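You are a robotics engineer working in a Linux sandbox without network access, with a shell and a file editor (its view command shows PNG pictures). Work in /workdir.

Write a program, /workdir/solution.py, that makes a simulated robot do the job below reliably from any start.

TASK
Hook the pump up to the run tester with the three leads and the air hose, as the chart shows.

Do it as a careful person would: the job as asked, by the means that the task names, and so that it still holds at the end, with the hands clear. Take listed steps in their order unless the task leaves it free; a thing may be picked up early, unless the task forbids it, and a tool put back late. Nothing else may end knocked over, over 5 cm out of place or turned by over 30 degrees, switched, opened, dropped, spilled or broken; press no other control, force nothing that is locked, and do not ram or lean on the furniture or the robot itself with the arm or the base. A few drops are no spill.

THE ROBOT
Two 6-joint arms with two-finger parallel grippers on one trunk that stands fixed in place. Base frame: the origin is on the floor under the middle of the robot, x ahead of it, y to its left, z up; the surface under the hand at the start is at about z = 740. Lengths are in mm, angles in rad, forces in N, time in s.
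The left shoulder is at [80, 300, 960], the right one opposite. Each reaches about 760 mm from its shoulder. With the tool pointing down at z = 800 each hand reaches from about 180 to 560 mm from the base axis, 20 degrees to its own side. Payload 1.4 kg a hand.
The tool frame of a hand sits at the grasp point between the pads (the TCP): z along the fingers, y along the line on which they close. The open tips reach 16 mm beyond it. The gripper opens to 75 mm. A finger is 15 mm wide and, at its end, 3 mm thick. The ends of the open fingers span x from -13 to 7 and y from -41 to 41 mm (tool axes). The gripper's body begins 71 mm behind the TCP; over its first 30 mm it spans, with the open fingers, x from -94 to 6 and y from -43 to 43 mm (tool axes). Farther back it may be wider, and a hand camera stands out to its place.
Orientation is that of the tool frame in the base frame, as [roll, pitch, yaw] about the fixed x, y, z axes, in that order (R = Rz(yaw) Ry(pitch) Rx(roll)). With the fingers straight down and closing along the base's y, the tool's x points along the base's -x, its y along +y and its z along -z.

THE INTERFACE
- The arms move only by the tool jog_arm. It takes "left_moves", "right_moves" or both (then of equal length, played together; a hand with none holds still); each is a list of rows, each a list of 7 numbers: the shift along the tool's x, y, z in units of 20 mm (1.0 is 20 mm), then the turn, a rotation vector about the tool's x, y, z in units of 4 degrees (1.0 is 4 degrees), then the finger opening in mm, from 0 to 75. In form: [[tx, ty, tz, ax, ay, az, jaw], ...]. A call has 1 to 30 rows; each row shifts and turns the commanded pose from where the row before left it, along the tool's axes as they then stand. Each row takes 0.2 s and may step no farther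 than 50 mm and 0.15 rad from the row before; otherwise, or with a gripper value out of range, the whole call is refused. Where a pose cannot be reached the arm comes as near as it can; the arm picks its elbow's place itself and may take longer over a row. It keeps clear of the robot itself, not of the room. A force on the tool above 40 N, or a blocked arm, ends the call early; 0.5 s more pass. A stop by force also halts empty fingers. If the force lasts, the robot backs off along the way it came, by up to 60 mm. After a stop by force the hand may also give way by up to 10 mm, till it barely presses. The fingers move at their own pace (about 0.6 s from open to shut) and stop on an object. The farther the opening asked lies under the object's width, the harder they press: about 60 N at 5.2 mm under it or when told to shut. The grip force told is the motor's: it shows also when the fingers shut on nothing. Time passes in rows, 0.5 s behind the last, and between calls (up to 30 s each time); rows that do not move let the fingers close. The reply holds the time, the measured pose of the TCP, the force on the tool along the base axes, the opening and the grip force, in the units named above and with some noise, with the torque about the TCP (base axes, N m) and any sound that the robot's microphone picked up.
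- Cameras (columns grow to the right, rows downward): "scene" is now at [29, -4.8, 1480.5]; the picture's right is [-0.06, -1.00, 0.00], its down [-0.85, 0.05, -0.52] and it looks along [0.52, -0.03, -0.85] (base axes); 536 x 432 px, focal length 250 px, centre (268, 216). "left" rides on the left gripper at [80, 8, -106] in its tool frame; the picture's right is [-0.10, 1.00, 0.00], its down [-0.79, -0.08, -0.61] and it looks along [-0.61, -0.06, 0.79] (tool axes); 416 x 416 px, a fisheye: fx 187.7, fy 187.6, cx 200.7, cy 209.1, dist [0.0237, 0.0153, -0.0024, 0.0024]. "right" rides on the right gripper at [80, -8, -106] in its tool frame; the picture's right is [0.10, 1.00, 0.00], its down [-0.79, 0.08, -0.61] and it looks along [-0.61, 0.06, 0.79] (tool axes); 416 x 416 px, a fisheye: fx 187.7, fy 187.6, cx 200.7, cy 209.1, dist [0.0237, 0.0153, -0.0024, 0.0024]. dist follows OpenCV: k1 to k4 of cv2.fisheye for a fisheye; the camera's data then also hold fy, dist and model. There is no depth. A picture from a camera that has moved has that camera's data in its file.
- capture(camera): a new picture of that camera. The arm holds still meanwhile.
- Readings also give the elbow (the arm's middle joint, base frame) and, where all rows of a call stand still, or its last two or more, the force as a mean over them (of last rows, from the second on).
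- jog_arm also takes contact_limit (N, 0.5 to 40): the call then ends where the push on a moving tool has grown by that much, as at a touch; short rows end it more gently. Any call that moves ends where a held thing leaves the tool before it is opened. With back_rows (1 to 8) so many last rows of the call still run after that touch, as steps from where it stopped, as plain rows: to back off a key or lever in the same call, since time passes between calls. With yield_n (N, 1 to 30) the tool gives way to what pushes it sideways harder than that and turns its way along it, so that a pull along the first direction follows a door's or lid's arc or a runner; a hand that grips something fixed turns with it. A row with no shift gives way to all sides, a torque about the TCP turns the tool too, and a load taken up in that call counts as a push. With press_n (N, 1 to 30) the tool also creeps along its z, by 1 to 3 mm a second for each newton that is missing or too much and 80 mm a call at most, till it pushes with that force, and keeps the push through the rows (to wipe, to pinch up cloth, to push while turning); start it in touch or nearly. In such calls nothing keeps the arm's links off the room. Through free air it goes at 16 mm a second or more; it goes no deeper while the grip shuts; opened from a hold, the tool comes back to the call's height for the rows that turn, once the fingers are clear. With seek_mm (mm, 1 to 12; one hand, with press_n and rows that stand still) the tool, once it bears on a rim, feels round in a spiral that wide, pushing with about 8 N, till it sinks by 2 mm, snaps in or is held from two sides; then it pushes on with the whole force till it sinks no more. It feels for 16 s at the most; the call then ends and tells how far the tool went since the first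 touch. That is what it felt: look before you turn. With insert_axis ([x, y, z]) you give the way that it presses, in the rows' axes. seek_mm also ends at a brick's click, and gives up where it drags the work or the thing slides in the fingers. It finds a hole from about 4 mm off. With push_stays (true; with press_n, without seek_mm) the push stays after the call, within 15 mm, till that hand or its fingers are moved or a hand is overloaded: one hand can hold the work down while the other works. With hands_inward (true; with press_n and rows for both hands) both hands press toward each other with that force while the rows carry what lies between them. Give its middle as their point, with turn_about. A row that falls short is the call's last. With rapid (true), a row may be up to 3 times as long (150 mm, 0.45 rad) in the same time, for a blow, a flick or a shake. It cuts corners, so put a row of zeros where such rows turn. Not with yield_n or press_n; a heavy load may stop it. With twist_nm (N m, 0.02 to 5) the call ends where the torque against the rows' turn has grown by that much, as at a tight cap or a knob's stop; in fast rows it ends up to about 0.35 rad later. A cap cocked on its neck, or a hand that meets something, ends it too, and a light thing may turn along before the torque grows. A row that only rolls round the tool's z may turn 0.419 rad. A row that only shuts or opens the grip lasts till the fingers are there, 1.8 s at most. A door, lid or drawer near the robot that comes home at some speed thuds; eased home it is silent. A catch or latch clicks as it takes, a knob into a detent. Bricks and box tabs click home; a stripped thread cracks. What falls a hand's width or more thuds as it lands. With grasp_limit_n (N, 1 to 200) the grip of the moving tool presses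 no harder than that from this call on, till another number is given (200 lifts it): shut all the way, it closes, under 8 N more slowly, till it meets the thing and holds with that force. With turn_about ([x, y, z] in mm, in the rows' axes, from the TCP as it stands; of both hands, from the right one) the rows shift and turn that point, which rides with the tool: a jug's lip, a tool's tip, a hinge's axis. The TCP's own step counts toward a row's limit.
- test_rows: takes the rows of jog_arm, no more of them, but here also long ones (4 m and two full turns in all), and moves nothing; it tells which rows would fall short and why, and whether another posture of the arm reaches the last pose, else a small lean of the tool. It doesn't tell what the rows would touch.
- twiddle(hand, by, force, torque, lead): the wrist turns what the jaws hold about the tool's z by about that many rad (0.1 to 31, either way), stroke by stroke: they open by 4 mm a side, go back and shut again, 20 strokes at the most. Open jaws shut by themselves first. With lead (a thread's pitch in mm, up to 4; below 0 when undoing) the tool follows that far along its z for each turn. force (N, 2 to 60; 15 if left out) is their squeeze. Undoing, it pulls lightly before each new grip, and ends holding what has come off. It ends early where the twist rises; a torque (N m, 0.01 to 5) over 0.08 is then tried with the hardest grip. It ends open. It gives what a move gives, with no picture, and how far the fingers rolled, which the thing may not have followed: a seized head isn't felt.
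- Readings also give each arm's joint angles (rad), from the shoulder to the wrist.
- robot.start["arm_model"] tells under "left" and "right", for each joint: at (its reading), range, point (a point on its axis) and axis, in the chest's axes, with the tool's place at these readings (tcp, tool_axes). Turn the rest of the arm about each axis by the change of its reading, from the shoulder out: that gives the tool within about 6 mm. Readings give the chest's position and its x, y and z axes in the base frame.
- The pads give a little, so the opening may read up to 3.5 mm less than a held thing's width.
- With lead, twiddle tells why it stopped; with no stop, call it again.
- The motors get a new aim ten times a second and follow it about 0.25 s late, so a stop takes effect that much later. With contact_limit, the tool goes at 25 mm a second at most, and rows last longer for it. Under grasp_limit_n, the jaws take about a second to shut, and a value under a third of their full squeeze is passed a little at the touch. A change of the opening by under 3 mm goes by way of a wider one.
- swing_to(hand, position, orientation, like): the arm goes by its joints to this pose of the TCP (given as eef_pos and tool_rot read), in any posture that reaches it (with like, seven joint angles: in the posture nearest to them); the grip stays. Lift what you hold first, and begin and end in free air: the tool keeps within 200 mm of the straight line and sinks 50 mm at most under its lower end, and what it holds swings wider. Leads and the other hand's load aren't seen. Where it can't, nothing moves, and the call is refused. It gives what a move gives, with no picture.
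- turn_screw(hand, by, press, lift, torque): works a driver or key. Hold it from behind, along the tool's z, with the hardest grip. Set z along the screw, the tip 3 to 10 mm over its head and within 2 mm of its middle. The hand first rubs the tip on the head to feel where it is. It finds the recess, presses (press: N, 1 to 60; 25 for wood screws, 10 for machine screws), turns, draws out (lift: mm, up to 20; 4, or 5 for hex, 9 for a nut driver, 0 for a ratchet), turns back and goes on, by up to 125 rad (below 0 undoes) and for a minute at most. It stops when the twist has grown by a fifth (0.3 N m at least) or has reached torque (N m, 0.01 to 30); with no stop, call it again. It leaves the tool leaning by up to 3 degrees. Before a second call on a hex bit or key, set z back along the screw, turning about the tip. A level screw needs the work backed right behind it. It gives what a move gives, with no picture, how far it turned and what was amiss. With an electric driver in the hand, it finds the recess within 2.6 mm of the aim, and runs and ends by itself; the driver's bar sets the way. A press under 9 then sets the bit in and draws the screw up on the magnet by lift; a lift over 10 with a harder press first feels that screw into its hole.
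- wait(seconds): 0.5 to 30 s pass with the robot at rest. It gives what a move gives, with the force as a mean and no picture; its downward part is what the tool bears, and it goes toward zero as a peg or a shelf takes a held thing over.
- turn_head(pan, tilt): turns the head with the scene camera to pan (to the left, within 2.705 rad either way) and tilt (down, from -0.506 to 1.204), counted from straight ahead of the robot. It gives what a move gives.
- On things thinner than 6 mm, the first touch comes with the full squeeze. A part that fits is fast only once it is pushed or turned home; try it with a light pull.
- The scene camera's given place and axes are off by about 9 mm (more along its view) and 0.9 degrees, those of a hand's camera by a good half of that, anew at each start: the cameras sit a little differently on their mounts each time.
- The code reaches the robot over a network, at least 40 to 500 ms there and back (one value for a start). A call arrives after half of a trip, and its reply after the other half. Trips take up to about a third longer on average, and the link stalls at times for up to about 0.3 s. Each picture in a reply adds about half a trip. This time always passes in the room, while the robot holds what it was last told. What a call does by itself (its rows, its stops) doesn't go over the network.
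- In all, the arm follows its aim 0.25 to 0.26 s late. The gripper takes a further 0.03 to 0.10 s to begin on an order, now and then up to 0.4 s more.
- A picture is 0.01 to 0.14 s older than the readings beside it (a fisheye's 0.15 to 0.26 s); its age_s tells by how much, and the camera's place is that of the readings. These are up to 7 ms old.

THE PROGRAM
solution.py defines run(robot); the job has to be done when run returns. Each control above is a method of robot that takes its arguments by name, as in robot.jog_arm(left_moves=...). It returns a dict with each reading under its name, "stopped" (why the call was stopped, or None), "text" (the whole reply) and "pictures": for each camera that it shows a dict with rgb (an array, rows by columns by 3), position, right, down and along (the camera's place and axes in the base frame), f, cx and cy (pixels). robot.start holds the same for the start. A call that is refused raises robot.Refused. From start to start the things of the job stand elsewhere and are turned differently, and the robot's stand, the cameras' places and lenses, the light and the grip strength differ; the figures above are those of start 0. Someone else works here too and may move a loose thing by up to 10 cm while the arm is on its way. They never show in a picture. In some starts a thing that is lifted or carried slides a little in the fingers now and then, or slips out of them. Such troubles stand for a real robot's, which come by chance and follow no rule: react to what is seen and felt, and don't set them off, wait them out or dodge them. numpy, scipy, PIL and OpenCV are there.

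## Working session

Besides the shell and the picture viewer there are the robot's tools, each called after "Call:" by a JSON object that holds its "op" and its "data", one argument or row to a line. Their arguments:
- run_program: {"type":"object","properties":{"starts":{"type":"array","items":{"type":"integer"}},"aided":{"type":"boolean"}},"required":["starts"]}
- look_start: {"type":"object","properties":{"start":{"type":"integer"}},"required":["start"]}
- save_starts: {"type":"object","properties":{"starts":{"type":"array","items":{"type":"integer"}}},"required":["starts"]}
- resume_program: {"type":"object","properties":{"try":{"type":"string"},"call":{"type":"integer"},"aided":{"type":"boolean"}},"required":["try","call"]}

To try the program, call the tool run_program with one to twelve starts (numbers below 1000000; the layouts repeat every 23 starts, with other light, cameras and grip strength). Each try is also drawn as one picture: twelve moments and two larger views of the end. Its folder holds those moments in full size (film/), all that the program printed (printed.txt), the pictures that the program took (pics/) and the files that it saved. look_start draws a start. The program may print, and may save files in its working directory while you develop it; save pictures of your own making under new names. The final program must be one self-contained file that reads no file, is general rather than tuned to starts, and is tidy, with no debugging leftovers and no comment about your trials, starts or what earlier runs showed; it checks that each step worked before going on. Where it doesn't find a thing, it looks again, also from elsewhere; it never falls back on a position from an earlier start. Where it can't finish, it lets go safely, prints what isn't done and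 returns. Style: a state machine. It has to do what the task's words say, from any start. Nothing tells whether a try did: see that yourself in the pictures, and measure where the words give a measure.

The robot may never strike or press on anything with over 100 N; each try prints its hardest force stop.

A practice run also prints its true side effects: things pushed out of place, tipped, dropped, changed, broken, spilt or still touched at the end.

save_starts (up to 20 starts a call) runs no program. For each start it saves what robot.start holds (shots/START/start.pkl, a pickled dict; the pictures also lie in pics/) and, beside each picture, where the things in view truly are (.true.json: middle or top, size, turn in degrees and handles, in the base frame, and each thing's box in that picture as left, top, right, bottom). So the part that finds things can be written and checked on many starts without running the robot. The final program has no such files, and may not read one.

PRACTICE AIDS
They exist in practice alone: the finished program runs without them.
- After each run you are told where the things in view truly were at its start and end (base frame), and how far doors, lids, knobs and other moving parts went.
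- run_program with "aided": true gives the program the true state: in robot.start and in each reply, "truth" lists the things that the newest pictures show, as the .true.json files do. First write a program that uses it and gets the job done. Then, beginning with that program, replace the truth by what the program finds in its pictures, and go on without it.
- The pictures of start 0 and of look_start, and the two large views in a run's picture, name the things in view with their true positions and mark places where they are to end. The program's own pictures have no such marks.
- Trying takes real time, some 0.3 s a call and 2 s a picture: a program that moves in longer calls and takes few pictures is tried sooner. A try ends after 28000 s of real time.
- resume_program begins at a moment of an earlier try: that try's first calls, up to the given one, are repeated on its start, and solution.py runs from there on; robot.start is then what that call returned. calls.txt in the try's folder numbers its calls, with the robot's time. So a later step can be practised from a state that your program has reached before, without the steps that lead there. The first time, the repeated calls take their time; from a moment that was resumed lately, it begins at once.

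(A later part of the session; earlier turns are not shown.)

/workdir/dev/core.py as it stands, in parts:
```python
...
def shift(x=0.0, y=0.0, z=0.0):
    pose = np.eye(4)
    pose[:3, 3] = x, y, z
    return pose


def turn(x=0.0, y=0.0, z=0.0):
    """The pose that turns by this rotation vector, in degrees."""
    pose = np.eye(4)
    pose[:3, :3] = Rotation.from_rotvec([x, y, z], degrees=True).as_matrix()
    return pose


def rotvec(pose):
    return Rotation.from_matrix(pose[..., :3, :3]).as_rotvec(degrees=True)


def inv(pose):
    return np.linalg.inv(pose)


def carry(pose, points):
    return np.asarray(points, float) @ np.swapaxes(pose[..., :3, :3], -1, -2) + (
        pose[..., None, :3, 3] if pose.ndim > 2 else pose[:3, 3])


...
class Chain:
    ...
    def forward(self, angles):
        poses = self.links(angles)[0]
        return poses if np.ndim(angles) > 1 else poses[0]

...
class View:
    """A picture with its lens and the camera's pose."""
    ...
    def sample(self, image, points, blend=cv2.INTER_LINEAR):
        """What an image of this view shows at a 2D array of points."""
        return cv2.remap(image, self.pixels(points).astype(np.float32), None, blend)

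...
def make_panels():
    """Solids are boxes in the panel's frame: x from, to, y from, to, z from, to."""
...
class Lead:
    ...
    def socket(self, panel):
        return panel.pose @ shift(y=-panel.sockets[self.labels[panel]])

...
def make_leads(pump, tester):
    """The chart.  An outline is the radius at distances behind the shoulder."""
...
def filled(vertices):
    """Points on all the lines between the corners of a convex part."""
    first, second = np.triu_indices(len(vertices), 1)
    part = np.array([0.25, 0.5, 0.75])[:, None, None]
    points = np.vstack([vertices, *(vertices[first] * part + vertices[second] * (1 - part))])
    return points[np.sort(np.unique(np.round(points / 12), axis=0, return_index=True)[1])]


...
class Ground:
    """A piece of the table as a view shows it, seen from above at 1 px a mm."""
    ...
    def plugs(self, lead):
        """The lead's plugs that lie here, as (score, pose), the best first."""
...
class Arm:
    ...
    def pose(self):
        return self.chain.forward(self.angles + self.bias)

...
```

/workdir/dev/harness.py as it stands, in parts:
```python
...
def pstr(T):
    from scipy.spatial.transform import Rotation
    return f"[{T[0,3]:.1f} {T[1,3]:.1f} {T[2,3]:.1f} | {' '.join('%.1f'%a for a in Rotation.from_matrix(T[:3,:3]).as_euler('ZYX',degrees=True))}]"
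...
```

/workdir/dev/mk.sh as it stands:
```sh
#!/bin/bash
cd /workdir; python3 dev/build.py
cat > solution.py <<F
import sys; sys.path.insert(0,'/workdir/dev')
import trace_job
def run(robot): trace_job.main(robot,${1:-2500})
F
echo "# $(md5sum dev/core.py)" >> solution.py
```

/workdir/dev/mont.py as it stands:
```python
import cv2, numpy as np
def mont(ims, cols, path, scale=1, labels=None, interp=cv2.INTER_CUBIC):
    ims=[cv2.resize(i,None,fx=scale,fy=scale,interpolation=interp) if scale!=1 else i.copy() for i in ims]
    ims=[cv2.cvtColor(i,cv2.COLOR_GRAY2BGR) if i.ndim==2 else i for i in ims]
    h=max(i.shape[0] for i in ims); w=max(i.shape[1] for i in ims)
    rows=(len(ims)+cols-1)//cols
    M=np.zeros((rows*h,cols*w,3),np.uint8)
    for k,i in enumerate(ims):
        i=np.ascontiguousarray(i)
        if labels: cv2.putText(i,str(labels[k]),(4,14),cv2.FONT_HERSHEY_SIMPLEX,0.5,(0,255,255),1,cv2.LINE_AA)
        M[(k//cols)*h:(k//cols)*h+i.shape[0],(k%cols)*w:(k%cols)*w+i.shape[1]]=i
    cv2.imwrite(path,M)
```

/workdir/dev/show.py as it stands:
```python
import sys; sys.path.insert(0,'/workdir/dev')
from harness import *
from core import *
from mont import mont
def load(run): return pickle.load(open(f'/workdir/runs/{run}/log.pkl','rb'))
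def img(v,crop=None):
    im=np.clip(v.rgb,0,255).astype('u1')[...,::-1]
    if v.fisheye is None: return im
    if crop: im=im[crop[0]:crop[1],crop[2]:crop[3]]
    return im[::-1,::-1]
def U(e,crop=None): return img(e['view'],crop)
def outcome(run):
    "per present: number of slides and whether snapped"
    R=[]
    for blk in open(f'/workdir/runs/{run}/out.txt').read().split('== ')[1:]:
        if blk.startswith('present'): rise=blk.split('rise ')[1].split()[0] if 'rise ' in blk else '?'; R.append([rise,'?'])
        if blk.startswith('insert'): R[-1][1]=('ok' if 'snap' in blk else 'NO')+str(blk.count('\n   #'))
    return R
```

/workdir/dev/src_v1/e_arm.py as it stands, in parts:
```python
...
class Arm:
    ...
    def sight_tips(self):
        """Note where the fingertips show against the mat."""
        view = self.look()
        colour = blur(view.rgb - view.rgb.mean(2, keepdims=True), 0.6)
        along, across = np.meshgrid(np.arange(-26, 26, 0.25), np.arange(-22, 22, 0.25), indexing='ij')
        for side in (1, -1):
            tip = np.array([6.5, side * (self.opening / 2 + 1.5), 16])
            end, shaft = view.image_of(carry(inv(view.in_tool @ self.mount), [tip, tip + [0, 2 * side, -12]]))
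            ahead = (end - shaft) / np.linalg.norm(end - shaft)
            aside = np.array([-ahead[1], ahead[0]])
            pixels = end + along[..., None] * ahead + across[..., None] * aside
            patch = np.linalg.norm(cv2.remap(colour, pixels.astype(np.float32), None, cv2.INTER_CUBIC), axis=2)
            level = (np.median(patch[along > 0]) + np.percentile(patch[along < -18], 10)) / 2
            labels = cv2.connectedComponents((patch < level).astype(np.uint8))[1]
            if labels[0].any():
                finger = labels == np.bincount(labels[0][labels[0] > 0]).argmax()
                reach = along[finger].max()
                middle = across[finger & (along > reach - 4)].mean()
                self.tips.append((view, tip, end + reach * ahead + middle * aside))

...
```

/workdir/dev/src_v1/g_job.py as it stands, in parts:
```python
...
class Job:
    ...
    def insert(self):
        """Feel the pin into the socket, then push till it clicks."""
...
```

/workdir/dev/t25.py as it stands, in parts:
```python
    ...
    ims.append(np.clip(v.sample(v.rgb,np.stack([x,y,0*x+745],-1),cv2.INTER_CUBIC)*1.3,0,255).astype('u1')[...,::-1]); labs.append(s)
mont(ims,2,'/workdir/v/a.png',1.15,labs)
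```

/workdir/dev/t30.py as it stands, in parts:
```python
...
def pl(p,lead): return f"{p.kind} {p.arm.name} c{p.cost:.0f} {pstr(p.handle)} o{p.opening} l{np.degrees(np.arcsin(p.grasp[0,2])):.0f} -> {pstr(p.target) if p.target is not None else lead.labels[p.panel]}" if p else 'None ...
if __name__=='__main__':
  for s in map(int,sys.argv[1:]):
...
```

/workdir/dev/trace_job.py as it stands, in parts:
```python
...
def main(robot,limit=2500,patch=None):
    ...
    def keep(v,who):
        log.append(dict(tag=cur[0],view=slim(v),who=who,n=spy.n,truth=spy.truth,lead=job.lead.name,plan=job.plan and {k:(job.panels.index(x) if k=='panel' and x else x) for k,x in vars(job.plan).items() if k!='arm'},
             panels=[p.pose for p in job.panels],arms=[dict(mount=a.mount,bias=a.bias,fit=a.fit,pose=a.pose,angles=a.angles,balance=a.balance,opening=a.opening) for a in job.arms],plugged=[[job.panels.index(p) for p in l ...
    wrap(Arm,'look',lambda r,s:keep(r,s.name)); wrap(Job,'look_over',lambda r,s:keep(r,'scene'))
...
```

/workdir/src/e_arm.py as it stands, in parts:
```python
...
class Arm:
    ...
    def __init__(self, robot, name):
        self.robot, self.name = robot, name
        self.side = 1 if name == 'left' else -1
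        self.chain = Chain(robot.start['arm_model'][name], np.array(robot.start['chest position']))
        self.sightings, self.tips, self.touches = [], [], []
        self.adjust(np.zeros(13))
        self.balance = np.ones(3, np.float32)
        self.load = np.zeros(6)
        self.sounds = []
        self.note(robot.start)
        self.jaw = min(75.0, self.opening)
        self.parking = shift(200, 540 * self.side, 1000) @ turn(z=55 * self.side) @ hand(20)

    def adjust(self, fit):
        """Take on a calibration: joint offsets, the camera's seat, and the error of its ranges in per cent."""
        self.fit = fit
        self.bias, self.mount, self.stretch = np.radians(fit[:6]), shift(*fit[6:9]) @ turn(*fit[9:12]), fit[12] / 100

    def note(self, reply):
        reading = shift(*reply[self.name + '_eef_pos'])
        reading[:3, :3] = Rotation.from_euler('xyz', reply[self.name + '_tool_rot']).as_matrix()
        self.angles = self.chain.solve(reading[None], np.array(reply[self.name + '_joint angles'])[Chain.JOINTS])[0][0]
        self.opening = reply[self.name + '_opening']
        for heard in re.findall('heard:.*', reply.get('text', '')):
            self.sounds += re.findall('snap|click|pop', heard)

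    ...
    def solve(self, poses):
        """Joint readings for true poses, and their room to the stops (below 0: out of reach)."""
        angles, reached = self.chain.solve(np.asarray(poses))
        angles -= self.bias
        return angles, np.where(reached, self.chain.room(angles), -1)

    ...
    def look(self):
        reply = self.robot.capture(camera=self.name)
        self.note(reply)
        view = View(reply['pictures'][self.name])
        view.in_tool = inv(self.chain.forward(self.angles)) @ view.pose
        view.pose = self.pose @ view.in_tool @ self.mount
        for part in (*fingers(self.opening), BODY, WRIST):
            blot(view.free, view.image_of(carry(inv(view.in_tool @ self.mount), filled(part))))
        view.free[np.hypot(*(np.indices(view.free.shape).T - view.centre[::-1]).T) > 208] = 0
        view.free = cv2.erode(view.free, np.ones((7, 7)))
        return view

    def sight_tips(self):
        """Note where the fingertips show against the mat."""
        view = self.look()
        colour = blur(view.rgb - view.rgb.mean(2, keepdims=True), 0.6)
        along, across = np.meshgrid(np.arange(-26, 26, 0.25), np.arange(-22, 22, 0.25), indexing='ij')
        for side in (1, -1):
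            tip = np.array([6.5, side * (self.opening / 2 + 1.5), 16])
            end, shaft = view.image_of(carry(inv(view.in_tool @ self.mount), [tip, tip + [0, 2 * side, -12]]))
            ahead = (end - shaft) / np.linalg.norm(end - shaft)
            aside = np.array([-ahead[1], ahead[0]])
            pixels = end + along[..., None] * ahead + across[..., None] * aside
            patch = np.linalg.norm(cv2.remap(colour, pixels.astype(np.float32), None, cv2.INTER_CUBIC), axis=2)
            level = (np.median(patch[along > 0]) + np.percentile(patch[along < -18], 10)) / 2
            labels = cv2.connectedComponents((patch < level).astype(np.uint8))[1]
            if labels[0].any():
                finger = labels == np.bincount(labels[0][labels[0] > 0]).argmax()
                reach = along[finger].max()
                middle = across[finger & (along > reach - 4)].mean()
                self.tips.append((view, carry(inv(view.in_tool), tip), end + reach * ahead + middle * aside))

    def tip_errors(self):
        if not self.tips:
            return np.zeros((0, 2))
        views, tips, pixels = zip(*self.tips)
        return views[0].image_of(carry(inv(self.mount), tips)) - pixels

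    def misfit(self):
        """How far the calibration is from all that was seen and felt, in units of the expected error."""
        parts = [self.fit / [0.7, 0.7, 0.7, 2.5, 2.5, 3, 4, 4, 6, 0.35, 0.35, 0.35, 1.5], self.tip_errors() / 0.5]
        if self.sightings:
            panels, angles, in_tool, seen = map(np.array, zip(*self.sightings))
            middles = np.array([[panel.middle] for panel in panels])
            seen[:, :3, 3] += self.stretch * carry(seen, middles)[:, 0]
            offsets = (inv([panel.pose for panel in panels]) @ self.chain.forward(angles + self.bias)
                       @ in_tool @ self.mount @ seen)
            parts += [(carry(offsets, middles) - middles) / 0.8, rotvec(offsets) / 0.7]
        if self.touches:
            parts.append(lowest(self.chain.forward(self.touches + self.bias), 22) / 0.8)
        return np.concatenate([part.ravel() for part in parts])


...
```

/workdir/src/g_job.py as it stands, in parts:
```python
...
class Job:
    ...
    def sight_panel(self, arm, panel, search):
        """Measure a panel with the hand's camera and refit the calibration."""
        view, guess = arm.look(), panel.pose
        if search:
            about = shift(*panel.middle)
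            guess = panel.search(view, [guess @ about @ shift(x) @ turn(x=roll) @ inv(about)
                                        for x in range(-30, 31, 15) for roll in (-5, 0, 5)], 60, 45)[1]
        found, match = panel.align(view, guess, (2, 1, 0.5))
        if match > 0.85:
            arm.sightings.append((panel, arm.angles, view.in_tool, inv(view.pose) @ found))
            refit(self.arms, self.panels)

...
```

Call:
{"op": "run_program", "data": {
  "starts": [0,1,4,5,6,9],
  "aided": true
}}

```text
start 0: the program ran to its end; ended at 17 s after 8 calls; force stops 0; side effects: none; picture: runs/017_start0/film.png
truly, at the start (base frame, mm): red test lead middle [414.0, 245.0, 743.0]; red plug middle [347.0, 119.0, 746.0], turned -19.0 degrees; red plug middle [388.0, 105.0, 746.0], turned -19.0 degrees; blue test lead middle [329.0, -387.0, 743.0]; blue plug middle [328.0, -244.0, 746.0], turned -8.0 degrees; blue plug middle [372.0, -251.0, 746.0], turned -10.0 degrees; purple test lead middle [516.0, 383.0, 743.0]; purple plug middle [567.0, 249.0, 746.0], turned 30.0 degrees; purple plug middle [605.0, 270.0, 746.0], turned 30.0 degrees; yellow air hose middle [362.0, -301.0, 745.0]; hose plug middle [352.0, -159.0, 747.0], turned -3.0 degrees; hose plug middle [396.0, -162.0, 747.0], turned -3.0 degrees; finished twin pump middle [587.0, 72.0, 859.0], turned -90.0 degrees; hook-up chart middle [791.0, -92.0, 948.0], turned -88.0 degrees
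truly, at the end (base frame, mm): red test lead middle [414.0, 245.0, 743.0]; red plug middle [347.0, 119.0, 746.0], turned -19.0 degrees; red plug middle [388.0, 105.0, 746.0], turned -19.0 degrees; blue test lead middle [329.0, -387.0, 743.0]; blue plug middle [328.0, -244.0, 746.0], turned -8.0 degrees; blue plug middle [372.0, -251.0, 746.0], turned -10.0 degrees; purple test lead middle [516.0, 383.0, 743.0]; purple plug middle [567.0, 249.0, 746.0], turned 30.0 degrees; purple plug middle [605.0, 270.0, 746.0], turned 30.0 degrees; yellow air hose middle [362.0, -301.0, 745.0]; hose plug middle [352.0, -159.0, 747.0], turned -3.0 degrees; hose plug middle [396.0, -162.0, 747.0], turned -3.0 degrees; finished twin pump middle [587.0, 72.0, 859.0], turned -90.0 degrees
real 28 t 17 calls 8 pics 2 plugged [0, 0, 0, 0] setbacks [0, 0, 0, 0] rounds 0

start 1: the program ran to its end; ended at 18 s after 8 calls; force stops 0; side effects: none; picture: runs/017_start1/film.png
truly, at the start (base frame, mm): red test lead middle [458.0, 363.0, 743.0]; red plug middle [410.0, 228.0, 746.0], turned -11.0 degrees; red plug middle [453.0, 220.0, 746.0], turned -11.0 degrees; blue test lead middle [412.0, -260.0, 743.0]; blue plug middle [344.0, -134.0, 746.0], turned 19.0 degrees; blue plug middle [386.0, -120.0, 746.0], turned 19.0 degrees; purple test lead middle [467.0, 535.0, 743.0]; purple plug middle [459.0, 392.0, 746.0], turned 1.0 degrees; purple plug middle [503.0, 396.0, 746.0], turned 6.0 degrees; yellow air hose middle [382.0, -113.0, 745.0]; hose plug middle [331.0, 21.0, 747.0], turned 12.0 degrees; hose plug middle [374.0, 30.0, 747.0], turned 12.0 degrees; finished twin pump middle [587.0, 272.0, 859.0], turned -90.0 degrees; hook-up chart middle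 [788.0, 231.0, 948.0], turned -90.0 degrees
truly, at the end (base frame, mm): red test lead middle [458.0, 363.0, 743.0]; red plug middle [410.0, 228.0, 746.0], turned -11.0 degrees; red plug middle [453.0, 220.0, 746.0], turned -11.0 degrees; blue test lead middle [412.0, -260.0, 743.0]; blue plug middle [344.0, -134.0, 746.0], turned 19.0 degrees; blue plug middle [386.0, -120.0, 746.0], turned 19.0 degrees; purple test lead middle [467.0, 535.0, 743.0]; purple plug middle [459.0, 392.0, 746.0], turned 1.0 degrees; purple plug middle [503.0, 396.0, 746.0], turned 6.0 degrees; yellow air hose middle [382.0, -113.0, 745.0]; hose plug middle [331.0, 21.0, 747.0], turned 12.0 degrees; hose plug middle [374.0, 30.0, 747.0], turned 12.0 degrees; finished twin pump middle [587.0, 272.0, 859.0], turned -90.0 degrees; head gasket middle [455.0, -770.0, 758.0], turned -90.0 degrees
real 26 t 18 calls 8 pics 2 plugged [0, 0, 0, 0] setbacks [0, 0, 0, 0] rounds 0

start 4: the program ran to its end; ended at 19 s after 8 calls; force stops 0; side effects: none; picture: runs/017_start4/film.png
truly, at the start (base frame, mm): red test lead middle [351.0, 255.0, 743.0]; red plug middle [331.0, 128.0, 746.0], turned -22.0 degrees; red plug middle [372.0, 111.0, 746.0], turned -22.0 degrees; blue test lead middle [302.0, -324.0, 743.0]; blue plug middle [250.0, -190.0, 746.0], turned 14.0 degrees; blue plug middle [294.0, -181.0, 746.0], turned 11.0 degrees; purple test lead middle [403.0, 365.0, 743.0]; purple plug middle [371.0, 225.0, 746.0], turned -4.0 degrees; purple plug middle [415.0, 222.0, 746.0], turned -4.0 degrees; yellow air hose middle [306.0, -252.0, 746.0]; hose plug middle [289.0, -109.0, 747.0], turned -5.0 degrees; hose plug middle [335.0, -114.0, 747.0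], turned -2.0 degrees; finished twin pump middle [537.0, 122.0, 859.0], turned -90.0 degrees; hook-up chart middle [784.0, -67.0, 948.0], turned -93.0 degrees
truly, at the end (base frame, mm): red test lead middle [351.0, 255.0, 743.0]; red plug middle [331.0, 128.0, 746.0], turned -22.0 degrees; red plug middle [372.0, 111.0, 746.0], turned -22.0 degrees; blue test lead middle [302.0, -324.0, 743.0]; blue plug middle [250.0, -190.0, 746.0], turned 14.0 degrees; blue plug middle [294.0, -181.0, 746.0], turned 11.0 degrees; purple test lead middle [403.0, 365.0, 743.0]; purple plug middle [371.0, 225.0, 746.0], turned -4.0 degrees; purple plug middle [415.0, 222.0, 746.0], turned -4.0 degrees; yellow air hose middle [306.0, -252.0, 746.0]; hose plug middle [289.0, -109.0, 747.0], turned -5.0 degrees; hose plug middle [335.0, -114.0, 747.0], turned -2.0 degrees; finished twin pump middle [537.0, 122.0, 859.0], turned -90.0 degrees
real 29 t 18 calls 8 pics 2 plugged [0, 0, 0, 0] setbacks [0, 0, 0, 0] rounds 0

start 5: the program ran to its end; ended at 20 s after 8 calls; force stops 0; side effects: none; picture: runs/017_start5/film.png
truly, at the start (base frame, mm): red test lead middle [363.0, 390.0, 743.0]; red plug middle [359.0, 246.0, 746.0], turned 7.0 degrees; red plug middle [403.0, 253.0, 746.0], turned 8.0 degrees; blue test lead middle [505.0, -187.0, 743.0]; blue plug middle [477.0, -47.0, 746.0], turned 2.0 degrees; blue plug middle [521.0, -45.0, 746.0], turned 2.0 degrees; purple test lead middle [392.0, 481.0, 744.0]; purple plug middle [447.0, 349.0, 746.0], turned 25.0 degrees; purple plug middle [484.0, 372.0, 746.0], turned 33.0 degrees; yellow air hose middle [417.0, -166.0, 744.0]; hose plug middle [339.0, -47.0, 747.0], turned 26.0 degrees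; hose plug middle [379.0, -27.0, 747.0], turned 25.0 degrees; finished twin pump middle [587.0, 222.0, 859.0], turned -90.0 degrees
truly, at the end (base frame, mm): red test lead middle [363.0, 390.0, 743.0]; red plug middle [359.0, 246.0, 746.0], turned 7.0 degrees; red plug middle [403.0, 253.0, 746.0], turned 8.0 degrees; blue test lead middle [505.0, -187.0, 743.0]; blue plug middle [477.0, -47.0, 746.0], turned 2.0 degrees; blue plug middle [521.0, -45.0, 746.0], turned 2.0 degrees; purple test lead middle [392.0, 481.0, 744.0]; purple plug middle [447.0, 349.0, 746.0], turned 25.0 degrees; purple plug middle [484.0, 372.0, 746.0], turned 33.0 degrees; yellow air hose middle [417.0, -166.0, 744.0]; hose plug middle [339.0, -47.0, 747.0], turned 26.0 degrees; hose plug middle [379.0, -27.0, 747.0], turned 25.0 degrees; finished twin pump middle [587.0, 222.0, 859.0], turned -90.0 degrees; head gasket middle [455.0, -820.0, 758.0], turned -90.0 degrees
real 28 t 19 calls 8 pics 2 plugged [0, 0, 0, 0] setbacks [0, 0, 0, 0] rounds 0

start 6: the program ran to its end; ended at 21 s after 8 calls; force stops 0; side effects: none; picture: runs/017_start6/film.png
truly, at the start (base frame, mm): red test lead middle [346.0, 257.0, 743.0]; red plug middle [376.0, 117.0, 746.0], turned 21.0 degrees; red plug middle [417.0, 133.0, 746.0], turned 21.0 degrees; blue test lead middle [374.0, -310.0, 743.0]; blue plug middle [304.0, -179.0, 746.0], turned 22.0 degrees; blue plug middle [344.0, -177.0, 746.0], turned 23.0 degrees; purple test lead middle [414.0, 360.0, 743.0]; purple plug middle [402.0, 217.0, 746.0], turned 4.0 degrees; purple plug middle [446.0, 220.0, 746.0], turned 4.0 degrees; yellow air hose middle [400.0, -221.0, 745.0]; hose plug middle [342.0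, -92.0, 747.0], turned 15.0 degrees; hose plug middle [385.0, -78.0, 747.0], turned 15.0 degrees; finished twin pump middle [537.0, 172.0, 859.0], turned -90.0 degrees
truly, at the end (base frame, mm): red test lead middle [346.0, 257.0, 743.0]; red plug middle [376.0, 117.0, 746.0], turned 21.0 degrees; red plug middle [417.0, 133.0, 746.0], turned 21.0 degrees; blue test lead middle [374.0, -310.0, 743.0]; blue plug middle [304.0, -179.0, 746.0], turned 22.0 degrees; blue plug middle [344.0, -177.0, 746.0], turned 23.0 degrees; purple test lead middle [414.0, 360.0, 743.0]; purple plug middle [402.0, 217.0, 746.0], turned 4.0 degrees; purple plug middle [446.0, 220.0, 746.0], turned 4.0 degrees; yellow air hose middle [400.0, -221.0, 745.0]; hose plug middle [342.0, -92.0, 747.0], turned 15.0 degrees; hose plug middle [385.0, -78.0, 747.0], turned 15.0 degrees; finished twin pump middle [537.0, 172.0, 859.0], turned -90.0 degrees
real 32 t 20 calls 8 pics 2 plugged [0, 0, 0, 0] setbacks [0, 0, 0, 0] rounds 0

start 9: the program ran to its end; ended at 18 s after 8 calls; force stops 0; side effects: none; picture: runs/017_start9/film.png
truly, at the start (base frame, mm): red test lead middle [394.0, 461.0, 743.0]; red plug middle [312.0, 344.0, 746.0], turned -26.0 degrees; red plug middle [352.0, 325.0, 746.0], turned -26.0 degrees; blue test lead middle [305.0, -176.0, 743.0]; blue plug middle [215.0, -65.0, 746.0], turned 30.0 degrees; blue plug middle [253.0, -43.0, 746.0], turned 30.0 degrees; purple test lead middle [546.0, 556.0, 743.0]; purple plug middle [505.0, 419.0, 746.0], turned -8.0 degrees; purple plug middle [549.0, 413.0, 746.0], turned -8.0 degrees; yellow air hose middle [340.0, -221.0, 746.0]; hose plug middle [406.0, -94.0, 748.0], turned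 -40.0 degrees; hose plug middle [443.0, -120.0, 747.0], turned -36.0 degrees; finished twin pump middle [537.0, 222.0, 859.0], turned -90.0 degrees
truly, at the end (base frame, mm): red test lead middle [394.0, 461.0, 743.0]; red plug middle [312.0, 344.0, 746.0], turned -26.0 degrees; red plug middle [352.0, 325.0, 746.0], turned -26.0 degrees; blue test lead middle [305.0, -176.0, 743.0]; blue plug middle [215.0, -65.0, 746.0], turned 30.0 degrees; blue plug middle [253.0, -43.0, 746.0], turned 30.0 degrees; purple test lead middle [546.0, 556.0, 743.0]; purple plug middle [505.0, 419.0, 746.0], turned -8.0 degrees; purple plug middle [549.0, 413.0, 746.0], turned -8.0 degrees; yellow air hose middle [340.0, -221.0, 746.0]; hose plug middle [406.0, -94.0, 748.0], turned -40.0 degrees; hose plug middle [443.0, -120.0, 747.0], turned -36.0 degrees; finished twin pump middle [537.0, 222.0, 859.0], turned -90.0 degrees; head gasket middle [405.0, -820.0, 758.0], turned -90.0 degrees
real 29 t 18 calls 8 pics 2 plugged [0, 0, 0, 0] setbacks [0, 0, 0, 0] rounds 0
```

```bash
cd /workdir && tail -12 runs/017_start0/out.txt
```

```text
    view = self.look()
  File "/workdir/dev/trace_job.py", line 23, in g
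    try: r=f(*a,**k)
           ~^^^^^^^^
  File "/workdir/dev/core.py", line 663, in look
    self.note(reply)
    ~~~~~~~~~^^^^^^^
  File "/workdir/dev/core.py", line 519, in note
    reading = shift(*reply[self.name + '_eef_pos'])
                     ~~~~~^^^^^^^^^^^^^^^^^^^^^^^^
KeyError: 'left_eef_pos'
real 28 t 17 calls 8 pics 2 plugged [0, 0, 0, 0] setbacks [0, 0, 0, 0] rounds 0
```

```bash
cd /workdir && grep -n "def look" -A14 dev/src_v1/e_arm.py; grep -n "capture" runs/017_start0/calls.txt | head -3; grep -c . runs/017_start0/calls.txt; grep -h "capture" -B1 -A1 runs/016_start1/out.txt | head
```

```text
174:    def look(self):
175-        view = View(self.robot.capture(camera=self.name)['pictures'][self.name])
176-        view.angles, view.reading = self.angles, view.pose
177-        view.in_tool = inv(self.reading) @ view.reading
178-        self.place(view)
179-        for part in (*fingers(self.opening), BODY, WRIST):
180-            blot(view.free, view.image_of(carry(inv(view.in_tool @ self.mount), filled(part))))
181-        view.free[np.hypot(*(np.indices(view.free.shape).T - view.centre[::-1]).T) > 208] = 0
182-        view.free = cv2.erode(view.free, np.ones((7, 7)))
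183-        return view
184-
185-    def place(self, view):
186-        view.pose = self.error(view.angles) @ view.reading @ self.mount
187-
188-    def sight_tips(self):
5:5 9.4 s capture
8:8 17.3 s capture
8
```

```bash
cd /workdir && cat > /tmp/a.py <<'EOF'
import sys; sys.path.insert(0,'/workdir/dev')
from show import *
np.set_printoptions(precision=2)
L=load('011_start1')
for w in ('left','right'):
    P=np.array([e['view'].in_tool for e in L if e['who']==w]); D=inv(P[0])@P
    print(len(P),P[0][:3,3],D[:,:3,3].std(0),np.abs(D[:,:3,3]).max(0),rotvec(D).std(0))
EOF
python3 /tmp/a.py
python3 - <<'EOF'
p='/workdir/src/e_arm.py'; s=open(p).read()
def rep(a,b):
    global s
    assert s.count(a)==1,(a,s.count(a)); s=s.replace(a,b)
rep('''        self.adjust(np.zeros(13))
        self.balance = np.ones(3, np.float32)
        self.load = np.zeros(6)
        self.sounds = []
        self.note(robot.start)
''','''        self.balance = np.ones(3, np.float32)
        self.load = np.zeros(6)
        self.sounds = []
        self.note(robot.start)
        self.mount = inv(self.chain.forward(self.angles)) @ View(robot.start['pictures'][name]).pose
        self.adjust(np.zeros(13))
''')
rep('''        self.fit = fit
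        self.bias, self.mount, self.stretch = np.radians(fit[:6]), shift(*fit[6:9]) @ turn(*fit[9:12]), fit[12] / 100
''','''        self.fit, self.bias, self.stretch = fit, np.radians(fit[:6]), fit[12] / 100
        self.camera = self.mount @ shift(*fit[6:9]) @ turn(*fit[9:12])
''')
rep('''        reply = self.robot.capture(camera=self.name)
        self.note(reply)
        view = View(reply['pictures'][self.name])
        view.in_tool = inv(self.chain.forward(self.angles)) @ view.pose
        view.pose = self.pose @ view.in_tool @ self.mount
''','''        view = View(self.robot.capture(camera=self.name)['pictures'][self.name])
        self.angles = self.chain.solve((view.pose @ inv(self.mount))[None], self.angles)[0][0]
        view.pose = self.pose @ self.camera
''')
rep("carry(inv(view.in_tool @ self.mount), filled(part))","carry(inv(self.camera), filled(part))")
rep("carry(inv(view.in_tool @ self.mount), [tip,","carry(inv(self.camera), [tip,")
rep("(view, carry(inv(view.in_tool), tip), end","(view, tip, end")
rep("carry(inv(self.mount), tips)","carry(inv(self.camera), tips)")
rep("panels, angles, in_tool, seen = map","panels, angles, seen = map")
rep('''            offsets = (inv([panel.pose for panel in panels]) @ self.chain.forward(angles + self.bias)
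                       @ in_tool @ self.mount @ seen)
''','''            offsets = inv([panel.pose for panel in panels]) @ self.chain.forward(angles + self.bias) @ self.camera @ seen
''')
open(p,'w').write(s)
p='/workdir/src/g_job.py'; s=open(p).read()
rep("(panel, arm.angles, view.in_tool, inv(view.pose) @ found)","(panel, arm.angles, inv(view.pose) @ found)")
open(p,'w').write(s)
EOF
sed -i 's/dict(mount=a.mount,/dict(camera=a.camera,/' dev/trace_job.py
dev/mk.sh 300; python3 dev/t30.py 0 | head -2
```

```text
34 [  80.69    7.28 -106.62] [0.64 1.56 1.95] [1.67 5.4  7.44] [0.12 0.17 0.19]
43 [  79.78   -8.66 -106.42] [0.59 0.44 0.4 ] [1.59 2.22 1.53] [0.05 0.08 0.07]
### 0 (587, 72) 4.4s {'lU1': 5, 'lU2': 6, 'lZ2': 7, 'lOUT': 8, 'rU1': 13, 'rLINE': 3, 'rU2': 12, 'rNEUTRAL': 2, 'rZ2': 11, 'rSTART': 4, 'rOUT': 10, 'rFLOW': 0}
   red  1.01 [382.9 86.8 746.5 | -109.0 0.0 0.0] plug left c32 [382.9 86.8 746.5 | -109.0 0.0 0.0] o24.0 l49 -> U1 2.3s
```

Call:
{"op": "run_program", "data": {
  "starts": [0],
  "aided": true
}}

```text
start 0: the program ran to its end; ended at 347 s after 161 calls; force stops 0; side effects: none; picture: runs/018_start0/film.png
truly, at the start (base frame, mm): red test lead middle [414.0, 245.0, 743.0]; red plug middle [347.0, 119.0, 746.0], turned -19.0 degrees; red plug middle [388.0, 105.0, 746.0], turned -19.0 degrees; blue test lead middle [329.0, -387.0, 743.0]; blue plug middle [328.0, -244.0, 746.0], turned -8.0 degrees; blue plug middle [372.0, -251.0, 746.0], turned -10.0 degrees; purple test lead middle [516.0, 383.0, 743.0]; purple plug middle [567.0, 249.0, 746.0], turned 30.0 degrees; purple plug middle [605.0, 270.0, 746.0], turned 30.0 degrees; yellow air hose middle [362.0, -301.0, 745.0]; hose plug middle [352.0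, -159.0, 747.0], turned -3.0 degrees; hose plug middle [396.0, -162.0, 747.0], turned -3.0 degrees; finished twin pump middle [587.0, 72.0, 859.0], turned -90.0 degrees; hook-up chart middle [791.0, -92.0, 948.0], turned -88.0 degrees
truly, at the end (base frame, mm): red test lead middle [414.0, 245.0, 743.0]; red plug middle [347.0, 119.0, 746.0], turned -19.0 degrees; red plug middle [388.0, 105.0, 746.0], turned -19.0 degrees; blue test lead middle [329.0, -387.0, 743.0]; blue plug middle [328.0, -244.0, 746.0], turned -8.0 degrees; blue plug middle [371.0, -251.0, 746.0], turned -12.0 degrees; purple test lead middle [445.0, -63.0, 767.0]; purple plug middle [448.0, -110.0, 746.0], turned 124.0 degrees; purple plug middle [518.0, 66.0, 802.0], turned 90.0 degrees; yellow air hose middle [377.0, -307.0, 760.0]; hose plug middle [519.0, -288.0, 802.0], turned -90.0 degrees; hose plug middle [396.0, -161.0, 747.0], turned -8.0 degrees; hook-up chart middle [791.0, -92.0, 948.0], turned -88.0 degrees; finished twin pump middle [588.0, 72.0, 859.0], turned -90.0 degrees
real 585 t 347 calls 161 pics 36 plugged [0, 0, 1, 1] setbacks [0, 0, 1, 0] rounds 5
```

```bash
cd /workdir && cut -c1-200 runs/018_start0/out.txt | grep -v "force on the tool changed"
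```

```text
== find_panels #0 t=0 real=0 red lead
== calibrate #5 t=9 real=16 red lead
  left 7 [ 0.4  0.4 -0.1  1.5  0.   0.3  1.1 -8.9  9.5 -0.9 -0.2  0.1  1.7] [523.3 118.1 799.7 | -0.6 0.0 0.0] [0.1 0.4 0.2 0.2 0.6 0.5] misfit 3.8
  right 9 [-0.5  0.9 -0.7  3.2  0.3  0.7 -4.4 -1.2  5.1 -0.2  0.6  0.1  1.4] [520.6 -172.9 800.0 | -0.4 0.0 0.0] [0.5 0.4 0.1 0.3 0.3 0.6] misfit 4.0
== survey #54 t=115 real=176 red lead
  aim purple lead [595.9 254.3 746.5 | -56.0 0.0 0.0] left
== inspect #55 t=115 real=183 purple lead
  plan plug left cost -3 plug [605.4 253.4 746.5 | -62.0 0.0 0.0] open 24.0 lean 49 gx -24.1 -> Z2
   true d [ 5.2  6.  -0.5] z 746.0 yaw 30.0 tilt 90
== pick #57 t=127 real=192 purple lead
  touch [-0.4  1.1 -1.8] [ 0.  -0.5 -0.1]
  pressed [-0.8  1.7 -3.2]
  opening 10.6 grasp [-26.0 0.0 9.2 | 180.0 49.4 180.0]
== bring #66 t=146 real=212 purple lead
== measure #68 t=155 real=242 purple lead
  held z-2.5/p0
  match 0.97
  socket [520.6 62.2 800.8 | -0.6 0.0 0.0] d [-2.1  0.1  1.1] true d [3.7 3.  2.6] z 796.0 yaw 87.0 tilt 89
== enter #70 t=157 real=250 purple lead
   settled [-22.6 0.2 -1.3 | -0.4 0.7 0.7]
   settled [-17.3 -0.1 2.9 | -0.3 0.5 0.5]
   #75 bear [-3.   0.   0.7] 0 -> [-6.0 0.7 -0.2 | 0.2 0.4 0.2] [-0.4, 1.0, 0.1] 10.6 []
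== push #75 t=163 real=266 purple lead
   #76 bear [-4.   0.7 -0.2] 5 -> [-2.2 1.7 0.3 | 0.4 -0.2 -0.3] [-3.0, -1.8, -1.2] 10.6 []
   #77 bear [-0.2  1.7  0.3] 9 -> [3.1 2.4 1.1 | 0.6 -0.9 -0.8] [-8.6, 0.5, -1.8] 10.6 []
   < 78 jog_arm {} ['heard: snap']
   #78 bear [5.  2.4 1.1] 12 -> [8.4 2.6 1.8 | 0.6 -0.8 -0.6] [-8.9, -0.7, -2.4] 10.6 ['snap']
   #79 bear [0.5 2.6 1.8] 0 -> [4.8 -1.0 -0.3 | -0.1 -0.5 -0.8] [3.3, -1.8, -1.2] 10.6 ['snap']
== release #79 t=170 real=285 purple lead
== survey #81 t=173 real=290 purple lead
  aim purple lead [546.0 241.5 746.5 | 30.0 0.0 0.0] left
== inspect #83 t=179 real=302 purple lead
  plan move left cost 45 plug [551.4 241.0 746.5 | 28.0 0.0 0.0] open 21.0 lean 0 gx -12.0 -> [394.0 -35.0 746.5 | 30.0 0.0 0.0]
   true d [ 7.2  8.6 -0.5] z 746.0 yaw 119.0 tilt 90
== pick #85 t=189 real=318 purple lead
  touch [-0.7  0.1  1.8] [-0.1  0.1  0.1]
  pressed [-0.8  1.   0.3]
  opening 11.0 grasp [-12.0 0.0 9.5 | 180.0 0.0 180.0]
== lay_down #93 t=204 real=340 purple lead
  touch [-12.5  -0.1   6.9] [-0.9  1.8  0.4]
== get_clear #98 t=219 real=382 purple lead
== survey #100 t=222 real=390 purple lead
  aim purple lead [365.3 -45.7 746.5 | 16.0 0.0 0.0] right
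== inspect #102 t=228 real=400 purple lead
  plan move right cost 35 plug [360.4 -43.5 746.5 | 16.0 0.0 0.0] open 21.0 lean 25 gx -18.8 -> [450.0 -105.0 746.5 | 30.0 0.0 0.0]
   true d [11.1  4.8 -0.5] z 746.0 yaw 105.0 tilt 90
== pick #105 t=239 real=416 purple lead
  touch [0.7 0.6 1. ] [ 0.1 -0.2  0.1]
  pressed [0.  0.4 0.2]
  opening 10.9 grasp [-18.8 0.0 11.0 | 180.0 25.0 180.0]
== lay_down #112 t=253 real=433 purple lead
  touch [-0.4 -1.6  0.5] [ 0.   0.4 -0. ]
== get_clear #115 t=261 real=453 purple lead
== survey #117 t=264 real=459 purple lead
  aim purple lead [422.3 -127.7 746.5 | -149.0 0.0 0.0] right
== inspect #119 t=268 real=470 purple lead
inspect: no plug of the purple lead lies here
== get_clear #121 t=278 real=481 purple lead
== survey #122 t=281 real=483 purple lead
  aim air hose [347.6 -156.6 748.0 | 89.0 0.0 0.0] right
== inspect #124 t=284 real=489 air hose
  plan plug right cost -10 plug [341.2 -152.2 748.0 | 87.0 0.0 0.0] open 27 lean 49 gx -24.1 -> FLOW
   true d [11.4  5.2 -1. ] z 747.0 yaw -3.0 tilt 90
== pick #126 t=293 real=500 air hose
  touch [0.4 0.8 0.8] [-0.2 -0.3  0.4]
  pressed [ 0.3  0.  -0. ]
  opening 13.7 grasp [-24.5 0.0 7.8 | 180.0 48.8 180.0]
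== bring #134 t=308 real=515 air hose
== measure #135 t=313 real=527 air hose
  held z-2.5/p0
  match 0.98
  socket [518.0 -293.5 801.4 | -0.5 0.0 0.0] d [-1.6 -0.5  0.4] true d [14.4  5.3  2.2] z 799.0 yaw -90.0 tilt 90
== enter #137 t=314 real=532 air hose
   settled [-22.7 0.2 -0.1 | 0.0 0.6 0.0]
   settled [-16.8 -0.1 1.4 | -0.1 0.2 0.1]
   #142 bear [-3.   0.   0.7] 0 -> [-10.2 -0.1 -0.8 | 0.1 1.1 0.3] [-6.8, 0.1, 5.2] 13.7 []
== push #142 t=321 real=543 air hose
   #143 bear [-8.2 -0.1 -0.8] 5 -> [-7.6 1.1 0.6 | 0.2 -0.3 0.2] [-1.2, -0.1, -1.4] 13.7 []
   #144 bear [-5.6  1.1  0.6] 9 -> [-5.4 0.5 1.8 | 0.1 -0.7 0.2] [-7.2, 0.4, -2.6] 13.7 []
   < 145 jog_arm {} ['stopped in row 5 (right hand): the arm was blocked; the commanded pose is now the measured one']
   #145 bear [-3.4  0.5  1.8] 12 -> [-6.0 0.5 -0.4 | 0.1 0.0 0.2] [-0.1, 0.6, 0.4] 13.7 []
   #146 bear [-6.   0.5 -0.4] 0 -> [-6.0 0.5 -0.3 | 0.1 0.0 0.2] [-0.1, 0.4, 0.1] 13.7 []
== withdraw #146 t=328 real=553 air hose
== measure #147 t=329 real=556 air hose
  held z0.0/p0
  match 0.98
  socket [518.3 -293.3 802.1 | -0.5 0.0 0.0] d [-1.3 -0.3  1.1] true d [14.   4.6  0.8] z 802.0 yaw -89.0 tilt 90
== enter #149 t=330 real=560 air hose
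   settled [-21.5 -0.3 5.3 | 0.1 -0.0 0.2]
   settled [-17.5 0.2 3.5 | 0.1 -0.2 0.2]
   #154 bear [-3  0  4] 0 -> [-11.5 0.7 -0.7 | 0.2 1.7 0.1] [-4.2, 0.3, 0.5] 13.7 []
== push #154 t=337 real=571 air hose
   #155 bear [-9.5  0.7 -0.7] 5 -> [-10.4 0.1 0.7 | 0.0 0.5 -0.0] [-3.9, 0.7, -4.1] 13.7 []
   #156 bear [-8.4  0.1  0.7] 9 -> [-6.2 1.8 1.3 | 0.1 -0.3 0.0] [-8.5, -0.2, -3.2] 13.7 []
   #157 bear [-4.2  1.8  1.3] 12 -> [-3.0 1.6 1.7 | -0.0 -0.3 -0.1] [-12.9, -0.2, 0.5] 13.7 []
   < 158 jog_arm {} ['heard: snap', 'stopped in row 4 (right hand): the arm was blocked; the commanded pose is now the measured one']
   #158 bear [-1.   1.6  1.7] 15 -> [-1.6 1.4 -1.3 | 0.1 0.2 0.0] [-0.3, 0.2, 0.0] 13.7 ['snap']
   #159 bear [-1.6  1.4 -1.3] 0 -> [-1.5 1.2 -1.1 | -0.0 0.2 -0.1] [1.1, 0.3, -1.7] 13.7 ['snap']
== release #159 t=344 real=582 air hose
time cap
real 585 t 347 calls 161 pics 36 plugged [0, 0, 1, 1] setbacks [0, 0, 1, 0] rounds 5
```

```bash
cd /workdir && cat > dev/vw.py <<'EOF'
"vw.py run n1 n2 ... : ortho views with detections"
import sys; sys.path.insert(0,'/workdir/dev')
from show import *
def setup(e):
    v=e['view']; v.rgb=v.rgb.astype('f4'); v.free=v.free.astype('f4')
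    P=make_panels()
    for p,q in zip(P,e['panels']): p.pose=q
    leads=make_leads(*P)
    for l,pl in zip(leads,e['plugged']): l.plugged={P[i] for i in pl}
    sol=[(p.pose,p.solids) for p in P]+[(l.socket(p),[(-38,0,-8,8,-8,8)]) for l in leads for p in l.plugged]
    return v,P,leads,sol,[l for l in leads if l.name==e['lead']][0]
def ortho(e,c,R=150,res=0.75,say=True,lead=None):
    v,P,leads,sol,own=setup(e); lead=leads[lead] if lead is not None else own
    g=Ground(v,np.subtract(c,300),np.add(c,300),leads,sol); D=g.plugs(lead)
    x,y=np.mgrid[c[0]+R:c[0]-R:-res,c[1]+R:c[1]-R:-res]
    im=v.sample(v.rgb,np.stack([x,y,0*x+747],-1),cv2.INTER_CUBIC)*g.balance
    im=(255*(np.clip(im,0,255)/255)**0.8).astype('u1')[...,::-1].copy()
    px=lambda p:(int((c[1]+R-p[1])/res),int((c[0]+R-p[0])/res))
    for s,p in D:
        a,b=carry(p,[[16,0,0],[28,0,0]]); cv2.arrowedLine(im,px(a),px(b),(255,255,255),1,tipLength=0.4); cv2.putText(im,'%.2f'%s,px(b),0,0.4,(255,255,255))
    if say: print(e['n'],e['tag'],e['who'],'eye',v.pose[:3,3].round(),[(round(s,2),pstr(p)) for s,p in D])
    return im
if __name__=='__main__':
    ims=[];labs=[]
    for a in sys.argv[1:]:
        if '_start' in a: L=load(a); continue
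        f=a.split(','); e=[e for e in L if e['n']==int(f[0])][0]
        if len(f)==1:
            im=U(e)
            if e['who']=='scene': im=cv2.resize(im[130:338,160:368],None,fx=2,fy=2,interpolation=cv2.INTER_CUBIC)
            ims.append(cv2.resize(im,(400,400)))
        else:
            R=int(f[3]) if len(f)>3 else 150; ims.append(ortho(e,(float(f[1]),float(f[2])),R,R/200))
        labs.append(a)
    mont(ims,3,'/workdir/v/a.png',1,labs)
EOF
python3 dev/vw.py 018_start0 101 118 121 101,400,0,250 118,400,0,250 121,440,-110
```

```text
Traceback (most recent call last):
  File "/workdir/dev/vw.py", line 27, in <module>
    f=a.split(','); e=[e for e in L if e['n']==int(f[0])][0]
                      ~~~~~~~~~~~~~~~~~~~~~~~~~~~~~~~~~~~^^^
IndexError: list index out of range
```

View /workdir/v/a.png

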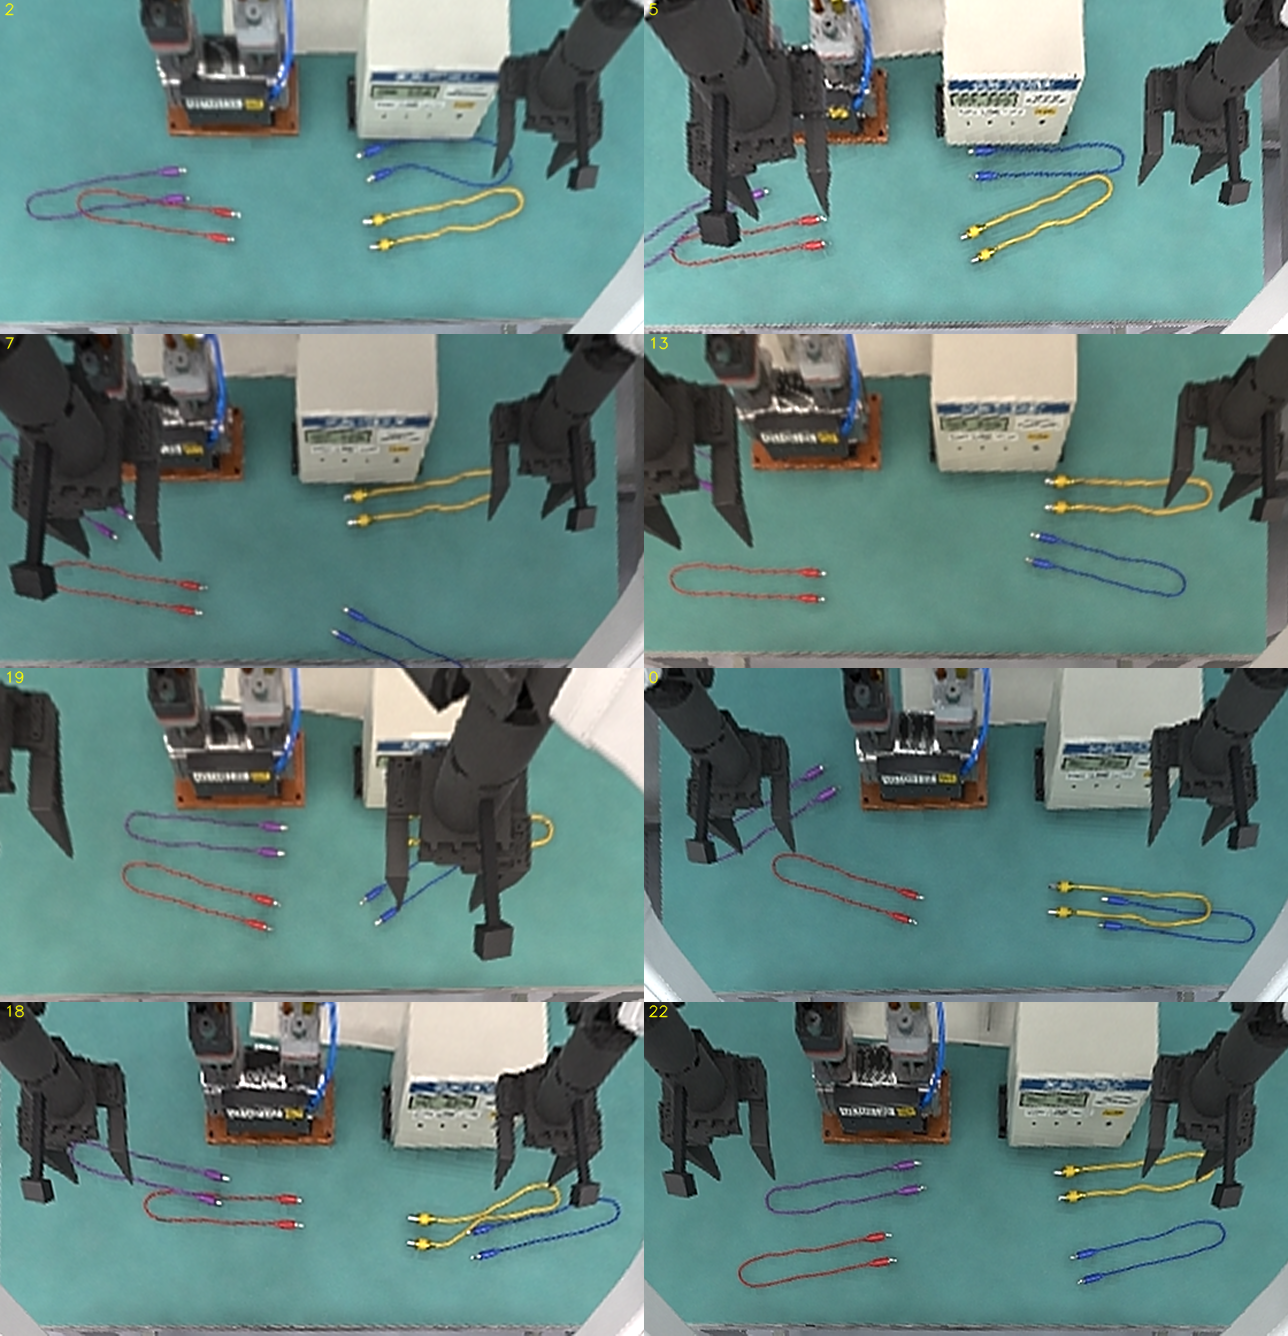

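```bash
cd /workdir && sed -i "s/e=\[e for e in L if e\['n'\]==int(f\[0\])\]\[0\]/e=min(L,key=lambda e:abs(e['n']-int(f[0])-0.1))/; s/labs.append(a)/labs.append(f\"{e['n']} {e['tag']} {e['who']}\")/" dev/vw.py && rm -f v/a.png && python3 dev/vw.py 018_start0 102 119 121 102,400,0,250 119,400,0,250 121,440,-110
```

```text
102 survey scene eye [  21.   -5. 1480.] [(np.float64(0.81), '[365.3 -45.7 746.5 | 16.0 0.0 0.0]'), (np.float64(0.57), '[407.4 -68.4 746.5 | -87.0 0.0 0.0]')]
119 survey scene eye [  21.   -5. 1480.] [(np.float64(0.61), '[422.8 -127.9 746.5 | -148.0 0.0 0.0]'), (np.float64(0.58), '[447.3 -58.8 746.5 | 107.0 0.0 0.0]'), (np.float64(0.46), '[425.0 38.0 746.5 | 83.0 0.0 0.0]')]
121 inspect right eye [ 421. -123.  921.] [(np.float64(0.59), '[443.2 -46.1 746.5 | 99.0 0.0 0.0]')]
```

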